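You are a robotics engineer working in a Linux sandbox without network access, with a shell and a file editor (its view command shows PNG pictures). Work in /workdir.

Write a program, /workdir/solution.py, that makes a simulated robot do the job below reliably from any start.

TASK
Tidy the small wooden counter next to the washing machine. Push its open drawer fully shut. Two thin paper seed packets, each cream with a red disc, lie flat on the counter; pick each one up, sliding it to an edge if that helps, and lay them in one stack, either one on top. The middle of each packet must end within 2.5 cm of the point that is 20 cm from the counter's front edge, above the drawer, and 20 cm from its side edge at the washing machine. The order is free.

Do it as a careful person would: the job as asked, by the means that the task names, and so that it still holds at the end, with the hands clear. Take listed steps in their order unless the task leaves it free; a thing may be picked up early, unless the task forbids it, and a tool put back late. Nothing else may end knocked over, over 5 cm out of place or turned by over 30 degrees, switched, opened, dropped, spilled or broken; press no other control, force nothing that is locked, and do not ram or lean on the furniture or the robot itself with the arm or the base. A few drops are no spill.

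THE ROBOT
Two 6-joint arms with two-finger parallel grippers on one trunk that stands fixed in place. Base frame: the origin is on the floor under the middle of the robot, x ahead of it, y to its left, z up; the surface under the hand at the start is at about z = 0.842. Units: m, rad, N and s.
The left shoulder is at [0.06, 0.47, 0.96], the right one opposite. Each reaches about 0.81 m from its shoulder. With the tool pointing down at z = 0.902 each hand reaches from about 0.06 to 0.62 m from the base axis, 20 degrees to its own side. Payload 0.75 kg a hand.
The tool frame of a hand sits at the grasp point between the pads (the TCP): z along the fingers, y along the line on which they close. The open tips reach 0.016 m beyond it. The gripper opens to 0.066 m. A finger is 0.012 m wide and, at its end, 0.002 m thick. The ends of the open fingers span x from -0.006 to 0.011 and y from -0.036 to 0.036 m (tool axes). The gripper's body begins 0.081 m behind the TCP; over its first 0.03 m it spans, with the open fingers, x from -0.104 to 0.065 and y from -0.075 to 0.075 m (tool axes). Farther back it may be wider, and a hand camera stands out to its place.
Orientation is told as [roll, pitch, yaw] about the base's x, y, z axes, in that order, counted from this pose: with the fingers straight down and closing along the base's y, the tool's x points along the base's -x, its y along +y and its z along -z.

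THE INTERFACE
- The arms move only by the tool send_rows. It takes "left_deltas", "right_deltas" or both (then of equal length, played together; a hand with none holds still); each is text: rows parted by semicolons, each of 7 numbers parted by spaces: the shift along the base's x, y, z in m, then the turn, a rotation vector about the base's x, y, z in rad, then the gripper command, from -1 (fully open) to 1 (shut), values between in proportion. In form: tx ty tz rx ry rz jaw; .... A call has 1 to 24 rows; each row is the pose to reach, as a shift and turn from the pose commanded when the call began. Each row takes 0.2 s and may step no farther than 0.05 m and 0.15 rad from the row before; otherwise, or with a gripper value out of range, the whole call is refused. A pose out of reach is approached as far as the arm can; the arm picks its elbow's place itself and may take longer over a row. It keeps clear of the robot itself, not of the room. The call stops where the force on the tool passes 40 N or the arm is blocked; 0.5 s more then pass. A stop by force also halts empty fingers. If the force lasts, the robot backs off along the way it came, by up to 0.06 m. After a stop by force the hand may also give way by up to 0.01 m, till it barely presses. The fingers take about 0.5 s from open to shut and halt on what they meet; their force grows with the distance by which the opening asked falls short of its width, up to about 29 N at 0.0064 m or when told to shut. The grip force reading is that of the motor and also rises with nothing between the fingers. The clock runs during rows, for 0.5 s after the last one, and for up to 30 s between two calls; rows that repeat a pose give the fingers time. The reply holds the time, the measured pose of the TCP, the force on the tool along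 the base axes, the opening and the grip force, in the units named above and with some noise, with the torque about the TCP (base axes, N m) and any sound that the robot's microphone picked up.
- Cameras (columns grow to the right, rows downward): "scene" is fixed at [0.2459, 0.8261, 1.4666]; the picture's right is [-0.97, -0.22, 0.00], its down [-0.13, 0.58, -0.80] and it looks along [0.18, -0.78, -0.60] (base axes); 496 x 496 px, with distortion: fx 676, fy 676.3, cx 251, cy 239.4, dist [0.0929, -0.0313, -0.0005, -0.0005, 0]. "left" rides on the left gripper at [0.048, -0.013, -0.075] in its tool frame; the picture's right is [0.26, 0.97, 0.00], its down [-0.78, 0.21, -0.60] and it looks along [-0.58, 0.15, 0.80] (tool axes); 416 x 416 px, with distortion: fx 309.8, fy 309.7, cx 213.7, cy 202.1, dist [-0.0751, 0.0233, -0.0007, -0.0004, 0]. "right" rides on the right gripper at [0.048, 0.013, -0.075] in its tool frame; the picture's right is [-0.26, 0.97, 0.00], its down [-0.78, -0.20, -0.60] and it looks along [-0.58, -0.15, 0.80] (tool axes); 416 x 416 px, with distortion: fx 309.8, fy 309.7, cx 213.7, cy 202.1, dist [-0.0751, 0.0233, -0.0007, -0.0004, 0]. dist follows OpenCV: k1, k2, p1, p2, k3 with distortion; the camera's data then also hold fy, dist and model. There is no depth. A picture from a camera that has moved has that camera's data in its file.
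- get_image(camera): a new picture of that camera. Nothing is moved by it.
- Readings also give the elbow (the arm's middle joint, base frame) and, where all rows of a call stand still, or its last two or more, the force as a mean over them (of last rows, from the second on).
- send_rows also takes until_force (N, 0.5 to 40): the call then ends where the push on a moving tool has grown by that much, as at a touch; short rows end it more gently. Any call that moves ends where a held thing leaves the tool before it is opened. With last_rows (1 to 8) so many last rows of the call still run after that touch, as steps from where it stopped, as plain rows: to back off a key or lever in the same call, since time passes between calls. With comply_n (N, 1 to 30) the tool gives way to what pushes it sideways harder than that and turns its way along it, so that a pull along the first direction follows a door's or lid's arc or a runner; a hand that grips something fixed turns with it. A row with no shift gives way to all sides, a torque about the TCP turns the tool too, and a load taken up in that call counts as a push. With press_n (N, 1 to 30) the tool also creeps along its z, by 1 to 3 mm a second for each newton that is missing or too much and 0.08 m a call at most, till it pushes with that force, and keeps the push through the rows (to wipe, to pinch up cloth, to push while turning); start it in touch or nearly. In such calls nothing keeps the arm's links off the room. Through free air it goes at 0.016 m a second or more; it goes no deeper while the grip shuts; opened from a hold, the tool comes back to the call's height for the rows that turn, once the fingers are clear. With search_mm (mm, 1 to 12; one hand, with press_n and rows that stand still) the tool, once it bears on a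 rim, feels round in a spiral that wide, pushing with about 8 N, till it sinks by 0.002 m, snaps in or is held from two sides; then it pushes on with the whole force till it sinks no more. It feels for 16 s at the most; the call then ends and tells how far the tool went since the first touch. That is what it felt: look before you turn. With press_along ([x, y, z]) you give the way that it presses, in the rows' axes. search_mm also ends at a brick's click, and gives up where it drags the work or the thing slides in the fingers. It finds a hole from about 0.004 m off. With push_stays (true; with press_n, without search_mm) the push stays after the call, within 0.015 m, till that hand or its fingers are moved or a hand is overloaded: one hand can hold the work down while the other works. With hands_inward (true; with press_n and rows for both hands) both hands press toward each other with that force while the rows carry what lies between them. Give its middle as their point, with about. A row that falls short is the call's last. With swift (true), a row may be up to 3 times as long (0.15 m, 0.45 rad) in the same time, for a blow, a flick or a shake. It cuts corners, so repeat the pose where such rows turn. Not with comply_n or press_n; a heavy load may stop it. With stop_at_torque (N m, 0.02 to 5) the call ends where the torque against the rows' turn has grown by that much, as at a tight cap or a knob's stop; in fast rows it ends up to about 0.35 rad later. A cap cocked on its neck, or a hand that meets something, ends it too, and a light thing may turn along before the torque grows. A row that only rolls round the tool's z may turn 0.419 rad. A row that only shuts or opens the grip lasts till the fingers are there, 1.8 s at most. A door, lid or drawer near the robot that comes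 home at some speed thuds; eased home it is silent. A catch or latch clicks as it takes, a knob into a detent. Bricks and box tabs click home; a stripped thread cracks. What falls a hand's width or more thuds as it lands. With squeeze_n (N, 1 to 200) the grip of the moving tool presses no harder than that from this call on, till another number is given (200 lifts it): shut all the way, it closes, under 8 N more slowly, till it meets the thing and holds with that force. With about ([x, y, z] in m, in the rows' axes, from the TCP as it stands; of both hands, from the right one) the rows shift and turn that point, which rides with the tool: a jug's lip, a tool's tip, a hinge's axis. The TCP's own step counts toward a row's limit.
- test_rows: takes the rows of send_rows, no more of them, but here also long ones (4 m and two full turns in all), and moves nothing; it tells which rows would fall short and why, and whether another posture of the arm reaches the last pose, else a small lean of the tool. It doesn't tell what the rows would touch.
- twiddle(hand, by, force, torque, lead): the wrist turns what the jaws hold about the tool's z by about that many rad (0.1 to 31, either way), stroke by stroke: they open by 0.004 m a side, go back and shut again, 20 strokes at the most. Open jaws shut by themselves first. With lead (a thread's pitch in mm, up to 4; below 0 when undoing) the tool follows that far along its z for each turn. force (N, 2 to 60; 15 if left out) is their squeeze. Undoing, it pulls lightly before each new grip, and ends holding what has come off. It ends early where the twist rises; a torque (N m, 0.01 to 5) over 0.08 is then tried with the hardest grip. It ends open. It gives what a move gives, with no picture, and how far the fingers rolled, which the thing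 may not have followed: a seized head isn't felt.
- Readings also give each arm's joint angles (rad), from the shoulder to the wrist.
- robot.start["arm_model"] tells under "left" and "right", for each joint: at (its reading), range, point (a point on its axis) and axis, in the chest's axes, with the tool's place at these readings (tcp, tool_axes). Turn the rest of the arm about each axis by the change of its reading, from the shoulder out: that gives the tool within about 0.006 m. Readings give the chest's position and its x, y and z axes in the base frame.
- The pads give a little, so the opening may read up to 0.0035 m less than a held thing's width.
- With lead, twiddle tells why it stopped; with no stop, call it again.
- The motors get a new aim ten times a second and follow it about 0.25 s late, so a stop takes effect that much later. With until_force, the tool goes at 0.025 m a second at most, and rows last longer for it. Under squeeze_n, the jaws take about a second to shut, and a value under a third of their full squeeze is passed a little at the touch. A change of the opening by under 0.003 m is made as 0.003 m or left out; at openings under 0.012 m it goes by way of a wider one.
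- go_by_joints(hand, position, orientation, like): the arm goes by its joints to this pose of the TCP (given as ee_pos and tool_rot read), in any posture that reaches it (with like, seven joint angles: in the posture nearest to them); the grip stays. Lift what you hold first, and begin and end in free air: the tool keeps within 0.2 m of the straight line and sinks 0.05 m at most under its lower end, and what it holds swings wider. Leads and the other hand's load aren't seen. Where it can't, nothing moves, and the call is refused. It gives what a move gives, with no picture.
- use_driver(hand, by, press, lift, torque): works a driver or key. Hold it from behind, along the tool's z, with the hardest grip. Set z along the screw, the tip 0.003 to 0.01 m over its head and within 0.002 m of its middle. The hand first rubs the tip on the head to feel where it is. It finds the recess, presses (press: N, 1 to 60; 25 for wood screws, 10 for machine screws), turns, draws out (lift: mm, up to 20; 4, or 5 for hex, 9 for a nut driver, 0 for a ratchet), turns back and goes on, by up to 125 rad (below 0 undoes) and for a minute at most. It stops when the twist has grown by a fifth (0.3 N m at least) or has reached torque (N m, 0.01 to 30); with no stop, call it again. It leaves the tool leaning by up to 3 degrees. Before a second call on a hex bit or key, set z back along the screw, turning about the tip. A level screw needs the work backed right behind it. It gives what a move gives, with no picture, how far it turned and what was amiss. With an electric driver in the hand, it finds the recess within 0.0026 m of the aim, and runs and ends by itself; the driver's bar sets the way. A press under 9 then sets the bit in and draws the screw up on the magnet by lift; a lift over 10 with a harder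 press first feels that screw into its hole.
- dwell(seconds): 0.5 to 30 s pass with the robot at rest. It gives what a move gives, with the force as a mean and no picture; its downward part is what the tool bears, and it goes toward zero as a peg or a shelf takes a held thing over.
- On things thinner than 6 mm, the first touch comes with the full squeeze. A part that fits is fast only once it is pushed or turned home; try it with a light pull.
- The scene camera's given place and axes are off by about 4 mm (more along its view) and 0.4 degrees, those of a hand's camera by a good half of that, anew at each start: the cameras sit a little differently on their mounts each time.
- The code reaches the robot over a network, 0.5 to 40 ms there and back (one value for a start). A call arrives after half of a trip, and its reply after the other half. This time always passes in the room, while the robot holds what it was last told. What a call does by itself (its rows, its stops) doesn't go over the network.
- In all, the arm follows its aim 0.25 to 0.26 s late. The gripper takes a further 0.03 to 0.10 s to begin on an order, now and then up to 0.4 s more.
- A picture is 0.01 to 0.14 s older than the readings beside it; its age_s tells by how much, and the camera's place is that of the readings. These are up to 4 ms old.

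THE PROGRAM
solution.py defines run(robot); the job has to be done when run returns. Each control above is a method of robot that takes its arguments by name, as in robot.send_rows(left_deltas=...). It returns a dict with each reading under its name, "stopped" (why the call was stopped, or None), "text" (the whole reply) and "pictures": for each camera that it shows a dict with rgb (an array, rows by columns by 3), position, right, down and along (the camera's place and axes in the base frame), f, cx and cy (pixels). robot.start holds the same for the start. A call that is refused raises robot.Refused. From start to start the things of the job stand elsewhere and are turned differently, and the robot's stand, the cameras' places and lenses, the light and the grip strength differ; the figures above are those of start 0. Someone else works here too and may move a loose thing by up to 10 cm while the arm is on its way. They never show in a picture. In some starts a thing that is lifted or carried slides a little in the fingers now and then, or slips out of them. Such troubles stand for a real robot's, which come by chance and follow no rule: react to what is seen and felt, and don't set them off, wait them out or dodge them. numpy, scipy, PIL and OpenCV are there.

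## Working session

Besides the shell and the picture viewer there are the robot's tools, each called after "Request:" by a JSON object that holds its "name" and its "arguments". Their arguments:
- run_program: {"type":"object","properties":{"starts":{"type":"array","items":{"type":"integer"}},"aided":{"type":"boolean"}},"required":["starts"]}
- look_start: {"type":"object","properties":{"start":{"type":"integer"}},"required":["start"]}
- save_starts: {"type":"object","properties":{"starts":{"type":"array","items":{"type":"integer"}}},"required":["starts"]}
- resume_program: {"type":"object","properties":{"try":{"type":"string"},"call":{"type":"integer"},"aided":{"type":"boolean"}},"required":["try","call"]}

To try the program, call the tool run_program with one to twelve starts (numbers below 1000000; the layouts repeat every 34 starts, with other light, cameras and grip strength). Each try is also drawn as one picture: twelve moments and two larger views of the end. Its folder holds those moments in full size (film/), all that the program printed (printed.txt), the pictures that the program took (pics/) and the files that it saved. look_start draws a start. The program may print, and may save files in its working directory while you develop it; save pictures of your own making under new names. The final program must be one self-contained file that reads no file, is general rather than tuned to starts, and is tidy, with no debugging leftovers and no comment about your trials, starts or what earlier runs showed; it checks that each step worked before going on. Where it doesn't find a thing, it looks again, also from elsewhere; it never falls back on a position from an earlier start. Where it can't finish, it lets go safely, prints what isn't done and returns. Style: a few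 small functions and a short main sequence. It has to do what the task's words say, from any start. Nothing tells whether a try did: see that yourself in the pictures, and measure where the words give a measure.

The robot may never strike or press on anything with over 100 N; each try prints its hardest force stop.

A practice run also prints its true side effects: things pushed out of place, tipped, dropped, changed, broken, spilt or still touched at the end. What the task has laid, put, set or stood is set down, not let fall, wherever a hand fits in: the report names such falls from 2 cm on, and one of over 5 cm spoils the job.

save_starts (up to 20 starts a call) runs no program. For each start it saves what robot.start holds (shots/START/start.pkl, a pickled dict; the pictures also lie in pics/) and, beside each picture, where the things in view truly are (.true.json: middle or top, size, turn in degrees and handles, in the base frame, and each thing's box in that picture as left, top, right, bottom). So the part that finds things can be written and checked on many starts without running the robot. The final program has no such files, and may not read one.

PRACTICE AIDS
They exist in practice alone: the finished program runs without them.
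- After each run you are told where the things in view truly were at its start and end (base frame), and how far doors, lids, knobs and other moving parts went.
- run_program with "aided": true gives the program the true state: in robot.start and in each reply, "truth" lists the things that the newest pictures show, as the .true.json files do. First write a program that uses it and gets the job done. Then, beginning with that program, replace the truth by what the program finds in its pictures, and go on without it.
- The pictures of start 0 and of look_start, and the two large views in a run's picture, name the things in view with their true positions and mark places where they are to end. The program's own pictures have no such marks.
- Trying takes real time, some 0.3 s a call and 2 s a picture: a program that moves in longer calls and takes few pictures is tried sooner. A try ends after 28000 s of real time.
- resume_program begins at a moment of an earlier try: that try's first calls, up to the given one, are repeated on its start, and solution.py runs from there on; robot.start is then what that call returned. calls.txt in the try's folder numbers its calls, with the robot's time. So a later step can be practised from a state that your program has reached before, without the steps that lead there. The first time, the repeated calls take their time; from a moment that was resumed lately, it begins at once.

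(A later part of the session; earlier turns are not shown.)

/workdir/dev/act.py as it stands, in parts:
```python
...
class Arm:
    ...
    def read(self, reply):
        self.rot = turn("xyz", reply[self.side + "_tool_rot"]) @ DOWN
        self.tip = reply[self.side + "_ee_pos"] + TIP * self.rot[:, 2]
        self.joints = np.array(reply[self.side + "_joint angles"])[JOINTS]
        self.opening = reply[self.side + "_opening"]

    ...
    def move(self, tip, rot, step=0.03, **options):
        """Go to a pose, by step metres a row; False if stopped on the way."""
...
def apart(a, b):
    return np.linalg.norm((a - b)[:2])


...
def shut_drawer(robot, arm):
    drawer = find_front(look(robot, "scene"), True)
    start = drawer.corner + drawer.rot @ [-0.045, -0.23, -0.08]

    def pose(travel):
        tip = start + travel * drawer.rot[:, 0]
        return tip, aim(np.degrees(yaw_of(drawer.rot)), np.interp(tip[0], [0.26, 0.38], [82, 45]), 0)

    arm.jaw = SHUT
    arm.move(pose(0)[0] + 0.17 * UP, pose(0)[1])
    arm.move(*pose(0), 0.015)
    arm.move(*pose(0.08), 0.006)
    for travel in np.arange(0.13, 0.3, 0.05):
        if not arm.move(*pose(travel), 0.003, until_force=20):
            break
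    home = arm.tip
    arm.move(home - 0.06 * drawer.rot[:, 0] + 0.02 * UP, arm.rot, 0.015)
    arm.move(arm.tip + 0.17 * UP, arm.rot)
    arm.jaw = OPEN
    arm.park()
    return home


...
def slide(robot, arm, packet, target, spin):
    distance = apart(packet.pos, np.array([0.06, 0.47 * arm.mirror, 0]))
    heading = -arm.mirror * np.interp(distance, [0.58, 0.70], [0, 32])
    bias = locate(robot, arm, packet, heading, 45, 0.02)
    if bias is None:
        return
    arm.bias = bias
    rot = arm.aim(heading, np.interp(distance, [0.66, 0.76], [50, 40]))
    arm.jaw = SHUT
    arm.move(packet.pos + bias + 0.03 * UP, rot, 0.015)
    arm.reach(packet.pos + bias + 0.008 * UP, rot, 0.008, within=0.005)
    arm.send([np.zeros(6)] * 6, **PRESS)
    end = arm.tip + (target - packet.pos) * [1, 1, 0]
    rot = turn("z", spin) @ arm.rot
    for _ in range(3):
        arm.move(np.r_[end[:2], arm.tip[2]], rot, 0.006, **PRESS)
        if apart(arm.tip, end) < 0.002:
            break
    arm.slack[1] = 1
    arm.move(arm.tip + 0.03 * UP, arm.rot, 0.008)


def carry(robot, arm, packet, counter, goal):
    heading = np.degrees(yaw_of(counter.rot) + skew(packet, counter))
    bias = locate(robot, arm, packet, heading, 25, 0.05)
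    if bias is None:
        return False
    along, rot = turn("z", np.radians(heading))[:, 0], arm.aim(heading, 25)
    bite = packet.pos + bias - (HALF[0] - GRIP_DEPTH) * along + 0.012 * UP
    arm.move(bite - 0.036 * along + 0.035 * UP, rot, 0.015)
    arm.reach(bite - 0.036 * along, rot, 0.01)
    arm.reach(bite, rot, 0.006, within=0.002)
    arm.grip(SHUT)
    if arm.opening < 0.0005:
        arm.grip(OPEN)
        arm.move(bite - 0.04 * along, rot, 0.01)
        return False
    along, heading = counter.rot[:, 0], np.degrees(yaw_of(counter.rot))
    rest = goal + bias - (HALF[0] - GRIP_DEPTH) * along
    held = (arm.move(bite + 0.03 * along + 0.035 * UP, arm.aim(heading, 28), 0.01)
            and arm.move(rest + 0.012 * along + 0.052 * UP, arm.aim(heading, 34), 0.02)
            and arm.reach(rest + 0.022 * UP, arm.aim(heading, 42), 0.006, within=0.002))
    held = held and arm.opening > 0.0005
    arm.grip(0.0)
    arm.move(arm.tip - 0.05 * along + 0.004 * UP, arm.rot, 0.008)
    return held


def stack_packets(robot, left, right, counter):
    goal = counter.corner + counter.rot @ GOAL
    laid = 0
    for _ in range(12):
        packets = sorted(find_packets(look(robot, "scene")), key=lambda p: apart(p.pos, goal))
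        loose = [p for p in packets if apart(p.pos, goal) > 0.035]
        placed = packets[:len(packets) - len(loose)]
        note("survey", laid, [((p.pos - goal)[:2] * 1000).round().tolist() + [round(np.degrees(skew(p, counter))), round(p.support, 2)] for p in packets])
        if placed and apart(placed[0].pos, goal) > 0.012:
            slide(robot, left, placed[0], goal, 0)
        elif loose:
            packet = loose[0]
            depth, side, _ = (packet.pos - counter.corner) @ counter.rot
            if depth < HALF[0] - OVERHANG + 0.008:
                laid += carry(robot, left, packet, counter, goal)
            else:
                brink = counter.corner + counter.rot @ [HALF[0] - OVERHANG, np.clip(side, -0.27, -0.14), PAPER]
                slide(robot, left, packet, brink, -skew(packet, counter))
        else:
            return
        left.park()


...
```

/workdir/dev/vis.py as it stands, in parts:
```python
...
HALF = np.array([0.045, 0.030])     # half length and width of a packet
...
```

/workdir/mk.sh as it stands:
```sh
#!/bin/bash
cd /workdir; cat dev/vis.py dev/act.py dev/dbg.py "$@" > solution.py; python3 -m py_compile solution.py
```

Request:
{"name": "run_program", "arguments": {"starts": [0,1,3], "aided": true}}

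```text
start 0: the program ran to its end; ended at 50 s after 35 calls; force stops 1, the hardest at 40 N; side effects: none; picture: runs/012_start0/film.png
truly, at the start (base frame, m): soap cupboard drawer middle [0.47, 0.03, 0.735], slid to 0.12 (shut 0.0, open 0.336); seed packet middle [0.53, 0.28, 0.856], its own corners [[0.575, 0.249, 0.855], [0.576, 0.309, 0.855], [0.486, 0.311, 0.855], [0.485, 0.251, 0.855]], 100% lying open; folding top top [0.65, 0.03, 0.855], turned -90.0 degrees; seed packet middle [0.52, 0.04, 0.856], its own corners [[0.563, 0.008, 0.855], [0.567, 0.067, 0.855], [0.477, 0.072, 0.855], [0.473, 0.013, 0.855]], 100% lying open; laundry soap bar middle [0.371, -0.009, 0.724], turned -94.0 degrees; laundry soap bar middle [0.37, -0.105, 0.724], turned -86.0 degrees; laundry soap bar middle [0.369, 0.087, 0.724], turned -86.0 degrees; laundry soap bar middle [0.371, 0.281, 0.724], turned -88.0 degrees; laundry soap bar middle [0.371, 0.183, 0.724], turned -88.0 degrees; second peg jaw middle [0.657, -0.168, 0.869], turned to -0.0 degrees (shut 0.0, open 9.0); washing machine start button middle [0.334, 0.445, 0.76], slid to -0.0 (shut 0.0, open 0.002); third peg jaw middle [0.689, -0.147, 0.869], turned to -0.0 degrees (shut 0.0, open 9.0); seventh peg jaw middle [0.696, -0.2, 0.869], turned to -0.0 degrees (shut 0.0, open 9.0); wooden clothes peg middle [0.695, -0.202, 0.862], turned 57.0 degrees; sixth peg jaw middle [0.731, -0.16, 0.869], turned to -0.0 degrees (shut 0.0, open 9.0); red clothes peg middle [0.731, -0.163, 0.862], turned 104.0 degrees
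truly, at the end (base frame, m): soap cupboard drawer middle [0.59, 0.03, 0.735], slid to -0.0 (shut 0.0, open 0.336); seed packet middle [0.53, 0.28, 0.856], its own corners [[0.575, 0.249, 0.855], [0.576, 0.309, 0.855], [0.486, 0.311, 0.855], [0.485, 0.251, 0.855]], 100% lying open; folding top top [0.65, 0.03, 0.855], turned -90.0 degrees; seed packet middle [0.52, 0.04, 0.856], its own corners [[0.563, 0.008, 0.855], [0.567, 0.067, 0.855], [0.477, 0.072, 0.855], [0.473, 0.013, 0.855]], 100% lying open; soap cupboard left door middle [0.437, 0.194, 0.39], turned to 0.0 degrees (shut 0.0, open 92.0); second peg jaw middle [0.657, -0.168, 0.869], turned to -0.0 degrees (shut 0.0, open 9.0); third peg jaw middle [0.689, -0.147, 0.869], turned to -0.0 degrees (shut 0.0, open 9.0)
truly, parts that move: soap cupboard drawer slides from 0 (shut) to 336 (open) mm: 120 at the start, -0 to 120 on the way, -0 at the end; second peg jaw turns from 0 (shut) to 9 (open) degrees: -0 at the start, -0 to -0 on the way, -0 at the end; washing machine start button slides from 0 (shut) to 2 (open) mm: -0 at the start, -0 to -0 on the way, -0 at the end; third peg jaw turns from 0 (shut) to 9 (open) degrees: -0 at the start, -0 to -0 on the way, -0 at the end; seventh peg jaw turns from 0 (shut) to 9 (open) degrees: -0 at the start, -0 to -0 on the way, -0 at the end; sixth peg jaw turns from 0 (shut) to 9 (open) degrees: -0 at the start, -0 to -0 on the way, -0 at the end; soap cupboard left door turns from 0 (shut) to 92 (open) degrees: 0 at the start, 0 to 0 on the way, 0 at the end

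start 1: the program ran to its end; ended at 40 s after 23 calls; force stops 1, the hardest at 40 N; side effects: none; picture: runs/012_start1/film.png
truly, at the start (base frame, m): soap cupboard drawer middle [0.52, 0.03, 0.735], slid to 0.12 (shut 0.0, open 0.336); seed packet middle [0.58, 0.28, 0.856], its own corners [[0.625, 0.249, 0.855], [0.625, 0.309, 0.855], [0.536, 0.311, 0.855], [0.535, 0.251, 0.855]], 100% lying open; folding top top [0.7, 0.03, 0.855], turned -90.0 degrees; seed packet middle [0.57, 0.04, 0.856], its own corners [[0.613, 0.008, 0.855], [0.617, 0.067, 0.855], [0.527, 0.073, 0.855], [0.523, 0.013, 0.855]], 100% lying open; laundry soap bar middle [0.42, -0.105, 0.724], turned -86.0 degrees; laundry soap bar middle [0.421, -0.009, 0.724], turned -94.0 degrees; laundry soap bar middle [0.421, 0.281, 0.724], turned -88.0 degrees; laundry soap bar middle [0.421, 0.183, 0.724], turned -87.0 degrees; laundry soap bar middle [0.419, 0.087, 0.724], turned -86.0 degrees; washing machine start button middle [0.384, 0.445, 0.76], slid to -0.0 (shut 0.0, open 0.002); second peg jaw middle [0.645, -0.168, 0.869], turned to -0.0 degrees (shut 0.0, open 9.0); wooden clothes peg middle [0.645, -0.166, 0.862], turned -110.0 degrees; third peg jaw middle [0.677, -0.147, 0.869], turned to -0.0 degrees (shut 0.0, open 9.0); blue clothes peg middle [0.677, -0.149, 0.862], turned 79.0 degrees; seventh peg jaw middle [0.684, -0.2, 0.869], turned to -0.0 degrees (shut 0.0, open 9.0); wooden clothes peg middle [0.683, -0.202, 0.862], turned 57.0 degrees
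truly, at the end (base frame, m): soap cupboard drawer middle [0.64, 0.03, 0.735], slid to -0.0 (shut 0.0, open 0.336); seed packet middle [0.58, 0.28, 0.856], its own corners [[0.625, 0.249, 0.855], [0.625, 0.309, 0.855], [0.536, 0.311, 0.855], [0.535, 0.251, 0.855]], 100% lying open; folding top top [0.7, 0.03, 0.855], turned -90.0 degrees; seed packet middle [0.57, 0.04, 0.856], its own corners [[0.613, 0.008, 0.855], [0.617, 0.067, 0.855], [0.527, 0.073, 0.855], [0.523, 0.013, 0.855]], 100% lying open; wooden clothes peg middle [0.645, -0.166, 0.862], turned -110.0 degrees; second peg jaw middle [0.645, -0.168, 0.869], turned to -0.0 degrees (shut 0.0, open 9.0); blue clothes peg middle [0.677, -0.149, 0.862], turned 79.0 degrees; third peg jaw middle [0.677, -0.147, 0.869], turned to -0.0 degrees (shut 0.0, open 9.0); soap cupboard left door middle [0.487, 0.194, 0.39], turned to 0.0 degrees (shut 0.0, open 92.0); red clothes peg middle [0.719, -0.162, 0.862], turned 104.0 degrees; sixth peg jaw middle [0.719, -0.16, 0.869], turned to -0.0 degrees (shut 0.0, open 9.0); seventh peg jaw middle [0.684, -0.2, 0.869], turned to -0.0 degrees (shut 0.0, open 9.0); wooden clothes peg middle [0.736, -0.155, 0.862], turned -77.0 degrees; ninth peg jaw middle [0.736, -0.157, 0.869], turned to -0.0 degrees (shut 0.0, open 9.0); peg basket middle [0.724, -0.18, 0.88], turned -87.0 degrees; wooden clothes peg middle [0.778, -0.149, 0.862], turned -66.0 degrees
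truly, parts that move: soap cupboard drawer slides from 0 (shut) to 336 (open) mm: 120 at the start, -0 to 120 on the way, -0 at the end; washing machine start button slides from 0 (shut) to 2 (open) mm: -0 at the start, -0 to -0 on the way, -0 at the end; second peg jaw turns from 0 (shut) to 9 (open) degrees: -0 at the start, -0 to -0 on the way, -0 at the end; third peg jaw turns from 0 (shut) to 9 (open) degrees: -0 at the start, -0 to -0 on the way, -0 at the end; seventh peg jaw turns from 0 (shut) to 9 (open) degrees: -0 at the start, -0 to -0 on the way, -0 at the end; washing machine power button slides from 0 (shut) to 2 (open) mm: -0 at the start, -0 to -0 on the way, -0 at the end; soap cupboard left door turns from 0 (shut) to 92 (open) degrees: 0 at the start, 0 to 0 on the way, 0 at the end; sixth peg jaw turns from 0 (shut) to 9 (open) degrees: -0 at the start, -0 to -0 on the way, -0 at the end

start 3: the program ran to its end; ended at 56 s after 42 calls; force stops 1, the hardest at 40 N; side effects: none; picture: runs/012_start3/film.png
truly, at the start (base frame, m): soap cupboard drawer middle [0.47, -0.02, 0.735], slid to 0.12 (shut 0.0, open 0.336); seed packet middle [0.53, 0.23, 0.856], its own corners [[0.575, 0.199, 0.855], [0.576, 0.259, 0.855], [0.486, 0.261, 0.855], [0.485, 0.201, 0.855]], 100% lying open; folding top top [0.65, -0.02, 0.855], turned -90.0 degrees; seed packet middle [0.52, -0.01, 0.856], its own corners [[0.563, -0.042, 0.855], [0.567, 0.017, 0.855], [0.477, 0.022, 0.855], [0.473, -0.037, 0.855]], 100% lying open; laundry soap bar middle [0.371, 0.133, 0.724], turned -88.0 degrees; laundry soap bar middle [0.371, 0.231, 0.724], turned -88.0 degrees; laundry soap bar middle [0.369, 0.037, 0.724], turned -86.0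 degrees; laundry soap bar middle [0.37, -0.155, 0.724], turned -86.0 degrees; laundry soap bar middle [0.371, -0.059, 0.724], turned -94.0 degrees; washing machine start button middle [0.334, 0.395, 0.76], slid to -0.0 (shut 0.0, open 0.002)
truly, at the end (base frame, m): soap cupboard drawer middle [0.59, -0.02, 0.735], slid to -0.0 (shut 0.0, open 0.336); seed packet middle [0.53, 0.23, 0.856], its own corners [[0.575, 0.199, 0.855], [0.576, 0.259, 0.855], [0.486, 0.261, 0.855], [0.485, 0.201, 0.855]], 100% lying open; folding top top [0.65, -0.02, 0.855], turned -90.0 degrees; seed packet middle [0.52, -0.01, 0.856], its own corners [[0.563, -0.042, 0.855], [0.567, 0.017, 0.855], [0.477, 0.022, 0.855], [0.473, -0.037, 0.855]], 100% lying open; soap cupboard left door middle [0.437, 0.144, 0.39], turned to 0.0 degrees (shut 0.0, open 92.0); second peg jaw middle [0.667, -0.218, 0.869], turned to -0.0 degrees (shut 0.0, open 9.0); blue clothes peg middle [0.699, -0.199, 0.862], turned 79.0 degrees; third peg jaw middle [0.699, -0.197, 0.869], turned to -0.0 degrees (shut 0.0, open 9.0)
truly, parts that move: soap cupboard drawer slides from 0 (shut) to 336 (open) mm: 120 at the start, 0 to 120 on the way, -0 at the end; washing machine start button slides from 0 (shut) to 2 (open) mm: -0 at the start, -0 to -0 on the way, -0 at the end; second peg jaw turns from 0 (shut) to 9 (open) degrees: -0 at the start, -0 to -0 on the way, -0 at the end; third peg jaw turns from 0 (shut) to 9 (open) degrees: -0 at the start, -0 to -0 on the way, -0 at the end; soap cupboard left door turns from 0 (shut) to 92 (open) degrees: 0 at the start, 0 to 0 on the way, 0 at the end
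```

```bash
cd /workdir && for s in 0 1 3; do tail -n +9 runs/012_start$s/log.txt | sed -E 's/ +l [^ ]+ +n=/ n=/; s/ o=.*q=\[[^]]*\]//' | cut -c1-130; echo; done
```

```text
  9   27.1 l                                    n=24 tip=[0.3424 0.1407 0.7729] h=-1 d=56 F=[-6  2  7] 
 10   31.4 l                                    n=19 tip=[0.4137 0.1382 0.7744] h=-1 d=45 F=[-10   8   7] 
 11   32.6 l                                    n= 3 tip=[0.4161 0.1386 0.7746] h=-0 d=45 F=[-10   9   6] 
 12   33.7 l                                    n= 3 tip=[0.4177 0.1397 0.7745] h=-0 d=45 F=[-11   6   5] 
      drawer [0.0166]
 13   34.9 l                                    n= 3 tip=[0.4202 0.1395 0.7746] h=-0 d=45 F=[-12   8   4] 
 14   36.1 l                                    n= 3 tip=[0.4226 0.1398 0.7746] h=0 d=45 F=[-11   8   4] 
      drawer [0.0116]
 15   37.2 l                                    n= 3 tip=[0.4243 0.1401 0.7747] h=0 d=45 F=[-11   8   5] 
 16   38.4 l                                    n= 3 tip=[0.4263 0.1399 0.7749] h=0 d=45 F=[-12   7   5] 
      drawer [0.008]
 17   39.5 l                                    n= 3 tip=[0.428  0.1398 0.7747] h=0 d=45 F=[-12   9   5] 
 18   40.7 l                                    n= 3 tip=[0.4307 0.1401 0.7744] h=0 d=45 F=[-13  10   6] 
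      drawer [0.0037]
 19   41.9 l                                    n= 3 tip=[0.431  0.1401 0.7743] h=0 d=45 F=[-15   9   8] 
 20   43.0 l                                    n= 3 tip=[0.4315 0.1401 0.7745] h=0 d=45 F=[-21  14  10] 
      drawer [0.0027]
 21   44.2 l                                    n= 3 tip=[0.4324 0.1398 0.7739] h=0 d=45 F=[-22  15  12] 
 22   45.3 l                                    n= 3 tip=[0.4344 0.1396 0.7739] h=0 d=45 F=[-24  15  12] 
      drawer [-0.0]
 23   46.5 l                                    n= 3 tip=[0.4345 0.1391 0.7734] h=0 d=45 F=[-28  17  15] 
 24   47.6 l                                    n= 3 tip=[0.4346 0.1388 0.7729] h=0 d=45 F=[-31  18  14] 
      drawer [-0.0]
 25   48.6 l                                    n= 3 tip=[0.434  0.1393 0.7719] h=1 d=45 F=[0 1 0] stopped in row 2 (left hand): t
      drawer [-0.0]
 26   50.4 l                                    n= 6 tip=[0.3941 0.1399 0.7706] h=0 d=45 F=[  7 -10  -9] 
      drawer [-0.0]

  9   26.0 l                                    n=17 tip=[0.4052 0.1107 0.7716] h=-1 d=45 F=[-11  13   8] 
 10   30.7 l                                    n=21 tip=[0.4693 0.1097 0.7717] h=-1 d=45 F=[-16  12   7] 
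 11   31.8 l                                    n= 3 tip=[0.4693 0.1097 0.7718] h=-1 d=45 F=[-16  11   7] 
 12   32.9 l                                    n= 3 tip=[0.47   0.1097 0.7719] h=-0 d=45 F=[-21  14   8] 
      drawer [0.003]
 13   34.1 l                                    n= 3 tip=[0.4704 0.1096 0.7719] h=-0 d=46 F=[-23  17  10] 
 14   35.2 l                                    n= 3 tip=[0.4711 0.1093 0.7712] h=-1 d=46 F=[-27  18  12] 
      drawer [0.0021]
 15   36.4 l                                    n= 3 tip=[0.4734 0.1087 0.771 ] h=-0 d=46 F=[-28  18  11] 
 16   37.5 l                                    n= 3 tip=[0.4735 0.1085 0.7708] h=-0 d=46 F=[-30  19  12] 
      drawer [-0.0]
 17   38.4 l                                    n= 3 tip=[0.4725 0.1069 0.7704] h=-0 d=46 F=[-2  2  0] stopped in row 3 (left hand
      drawer [-0.0]
 18   40.0 l                                    n= 5 tip=[0.4326 0.1104 0.7669] h=0 d=46 F=[  8 -12 -11] 
      drawer [-0.0]

  9   27.2 l                                    n=21 tip=[0.3283 0.0901 0.7703] h=-1 d=59 F=[-9 11  6] 
 10   31.7 l                                    n=20 tip=[0.4007 0.0881 0.7738] h=-1 d=45 F=[-10  11   4] 
 11   32.9 l                                    n= 3 tip=[0.4027 0.0886 0.7743] h=-1 d=45 F=[-9  7  4] 
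 12   34.0 l                                    n= 3 tip=[0.4053 0.089  0.7745] h=-0 d=45 F=[-11  10   6] 
      drawer [0.024]
 13   35.1 l                                    n= 3 tip=[0.4072 0.0894 0.7751] h=-0 d=45 F=[-11  10   5] 
 14   36.2 l                                    n= 3 tip=[0.4092 0.0901 0.7756] h=-0 d=45 F=[-12  10   4] 
      drawer [0.02]
 15   37.4 l                                    n= 3 tip=[0.4114 0.0901 0.7755] h=-0 d=45 F=[-12  10   5] 
 16   38.5 l                                    n= 3 tip=[0.4139 0.0901 0.7755] h=-0 d=45 F=[-12  10   6] 
      drawer [0.0152]
 17   39.6 l                                    n= 3 tip=[0.4161 0.0902 0.7757] h=-0 d=45 F=[-13  10   7] 
 18   40.8 l                                    n= 3 tip=[0.4177 0.0902 0.7755] h=-0 d=45 F=[-12  10   8] 
      drawer [0.0112]
 19   41.9 l                                    n= 3 tip=[0.4208 0.0902 0.7755] h=-0 d=45 F=[-12  10   6] 
 20   43.0 l                                    n= 3 tip=[0.4231 0.0902 0.7755] h=-0 d=45 F=[-12  12   6] 
      drawer [0.006]
 21   44.2 l                                    n= 3 tip=[0.4251 0.0902 0.7756] h=-0 d=45 F=[-12  12   6] 
 22   45.3 l                                    n= 3 tip=[0.4258 0.0899 0.7757] h=-0 d=45 F=[-14  15   7] 
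      drawer [0.0034]
 23   46.5 l                                    n= 3 tip=[0.4262 0.0897 0.7754] h=-0 d=45 F=[-16  14   8] 
 24   47.6 l                                    n= 3 tip=[0.427  0.0893 0.7746] h=-0 d=45 F=[-18  16   9] 
      drawer [0.0025]
 25   48.7 l                                    n= 3 tip=[0.428  0.0889 0.7743] h=-0 d=45 F=[-20  15  10] 
 26   49.8 l                                    n= 3 tip=[0.4292 0.0888 0.774 ] h=-0 d=45 F=[-21  15   9] 
      drawer [0.0]
 27   51.0 l                                    n= 3 tip=[0.4292 0.0881 0.7735] h=-0 d=45 F=[-23  17  10] 
 28   52.1 l                                    n= 3 tip=[0.4293 0.0876 0.7729] h=-0 d=45 F=[-27  19  12] 
      drawer [-0.0]
 29   53.2 l                                    n= 3 tip=[0.4293 0.0871 0.7725] h=-0 d=45 F=[-28  20  12] 
 30   54.1 l                                    n= 3 tip=[0.4287 0.0863 0.772 ] h=0 d=45 F=[0 0 1] stopped in row 2 (left hand): t
      drawer [-0.0]
 31   55.6 l                                    n= 5 tip=[0.389  0.0885 0.768 ] h=1 d=46 F=[  7 -13 -10] 
      drawer [-0.0]
```

```bash
cd /workdir && python3 - <<'E'
s=open('dev/act.py').read()
s=s.replace("[-0.045, -0.23, -0.08]","[-0.045, -0.17, -0.08]")
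s=s.replace("""    arm.move(*pose(0.08), 0.006)
    for travel in np.arange(0.13, 0.3, 0.05):
        if not arm.move(*pose(travel), 0.003, until_force=20):
            break
""","""    for travel in np.arange(0.045, 0.3, 0.045):
        if not arm.move(*pose(travel), 0.003):
            break
""")
s=s.replace("""    end = arm.tip + (target - packet.pos) * [1, 1, 0]
""","""    end = arm.tip + (target - packet.pos) * (1 - 0.004 / apart(target, packet.pos))
""")
s=s.replace("rest = goal + bias - (HALF","rest = goal + arm.bias - (HALF")
s=s.replace("""            packet = loose[0]
""","""            packet = min(loose, key=lambda p: apart(p.pos, goal) - 0.1 * (((p.pos - counter.corner) @ counter.rot)[0] < 0.03))
""")
open('dev/act.py','w').write(s)
E
cat > dev/sum.py <<'E'
import sys,glob,re
# usage: sum.py run  -> compact story of each start
for f in sorted(glob.glob(f'/workdir/runs/{sys.argv[1]}_start*/log.txt'),key=lambda f:int(re.search(r'start(\d+)',f).group(1))):
    if len(sys.argv)>2 and re.search(r'start(\d+)',f).group(1) not in sys.argv[2:]: continue
    print('==',f.split('/')[-2])
    for l in open(f):
        l=l.rstrip().replace('np.float64','')
        if l.startswith(('survey','counter','bias','note')): print('  ',l[:200])
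        elif 'stopped' in l or 'heard' in l: print('  ',re.sub(r' +',' ',re.sub(r' q=\[[^]]*\]','',l))[:230])
E
./mk.sh
```

```text
(no output)
```

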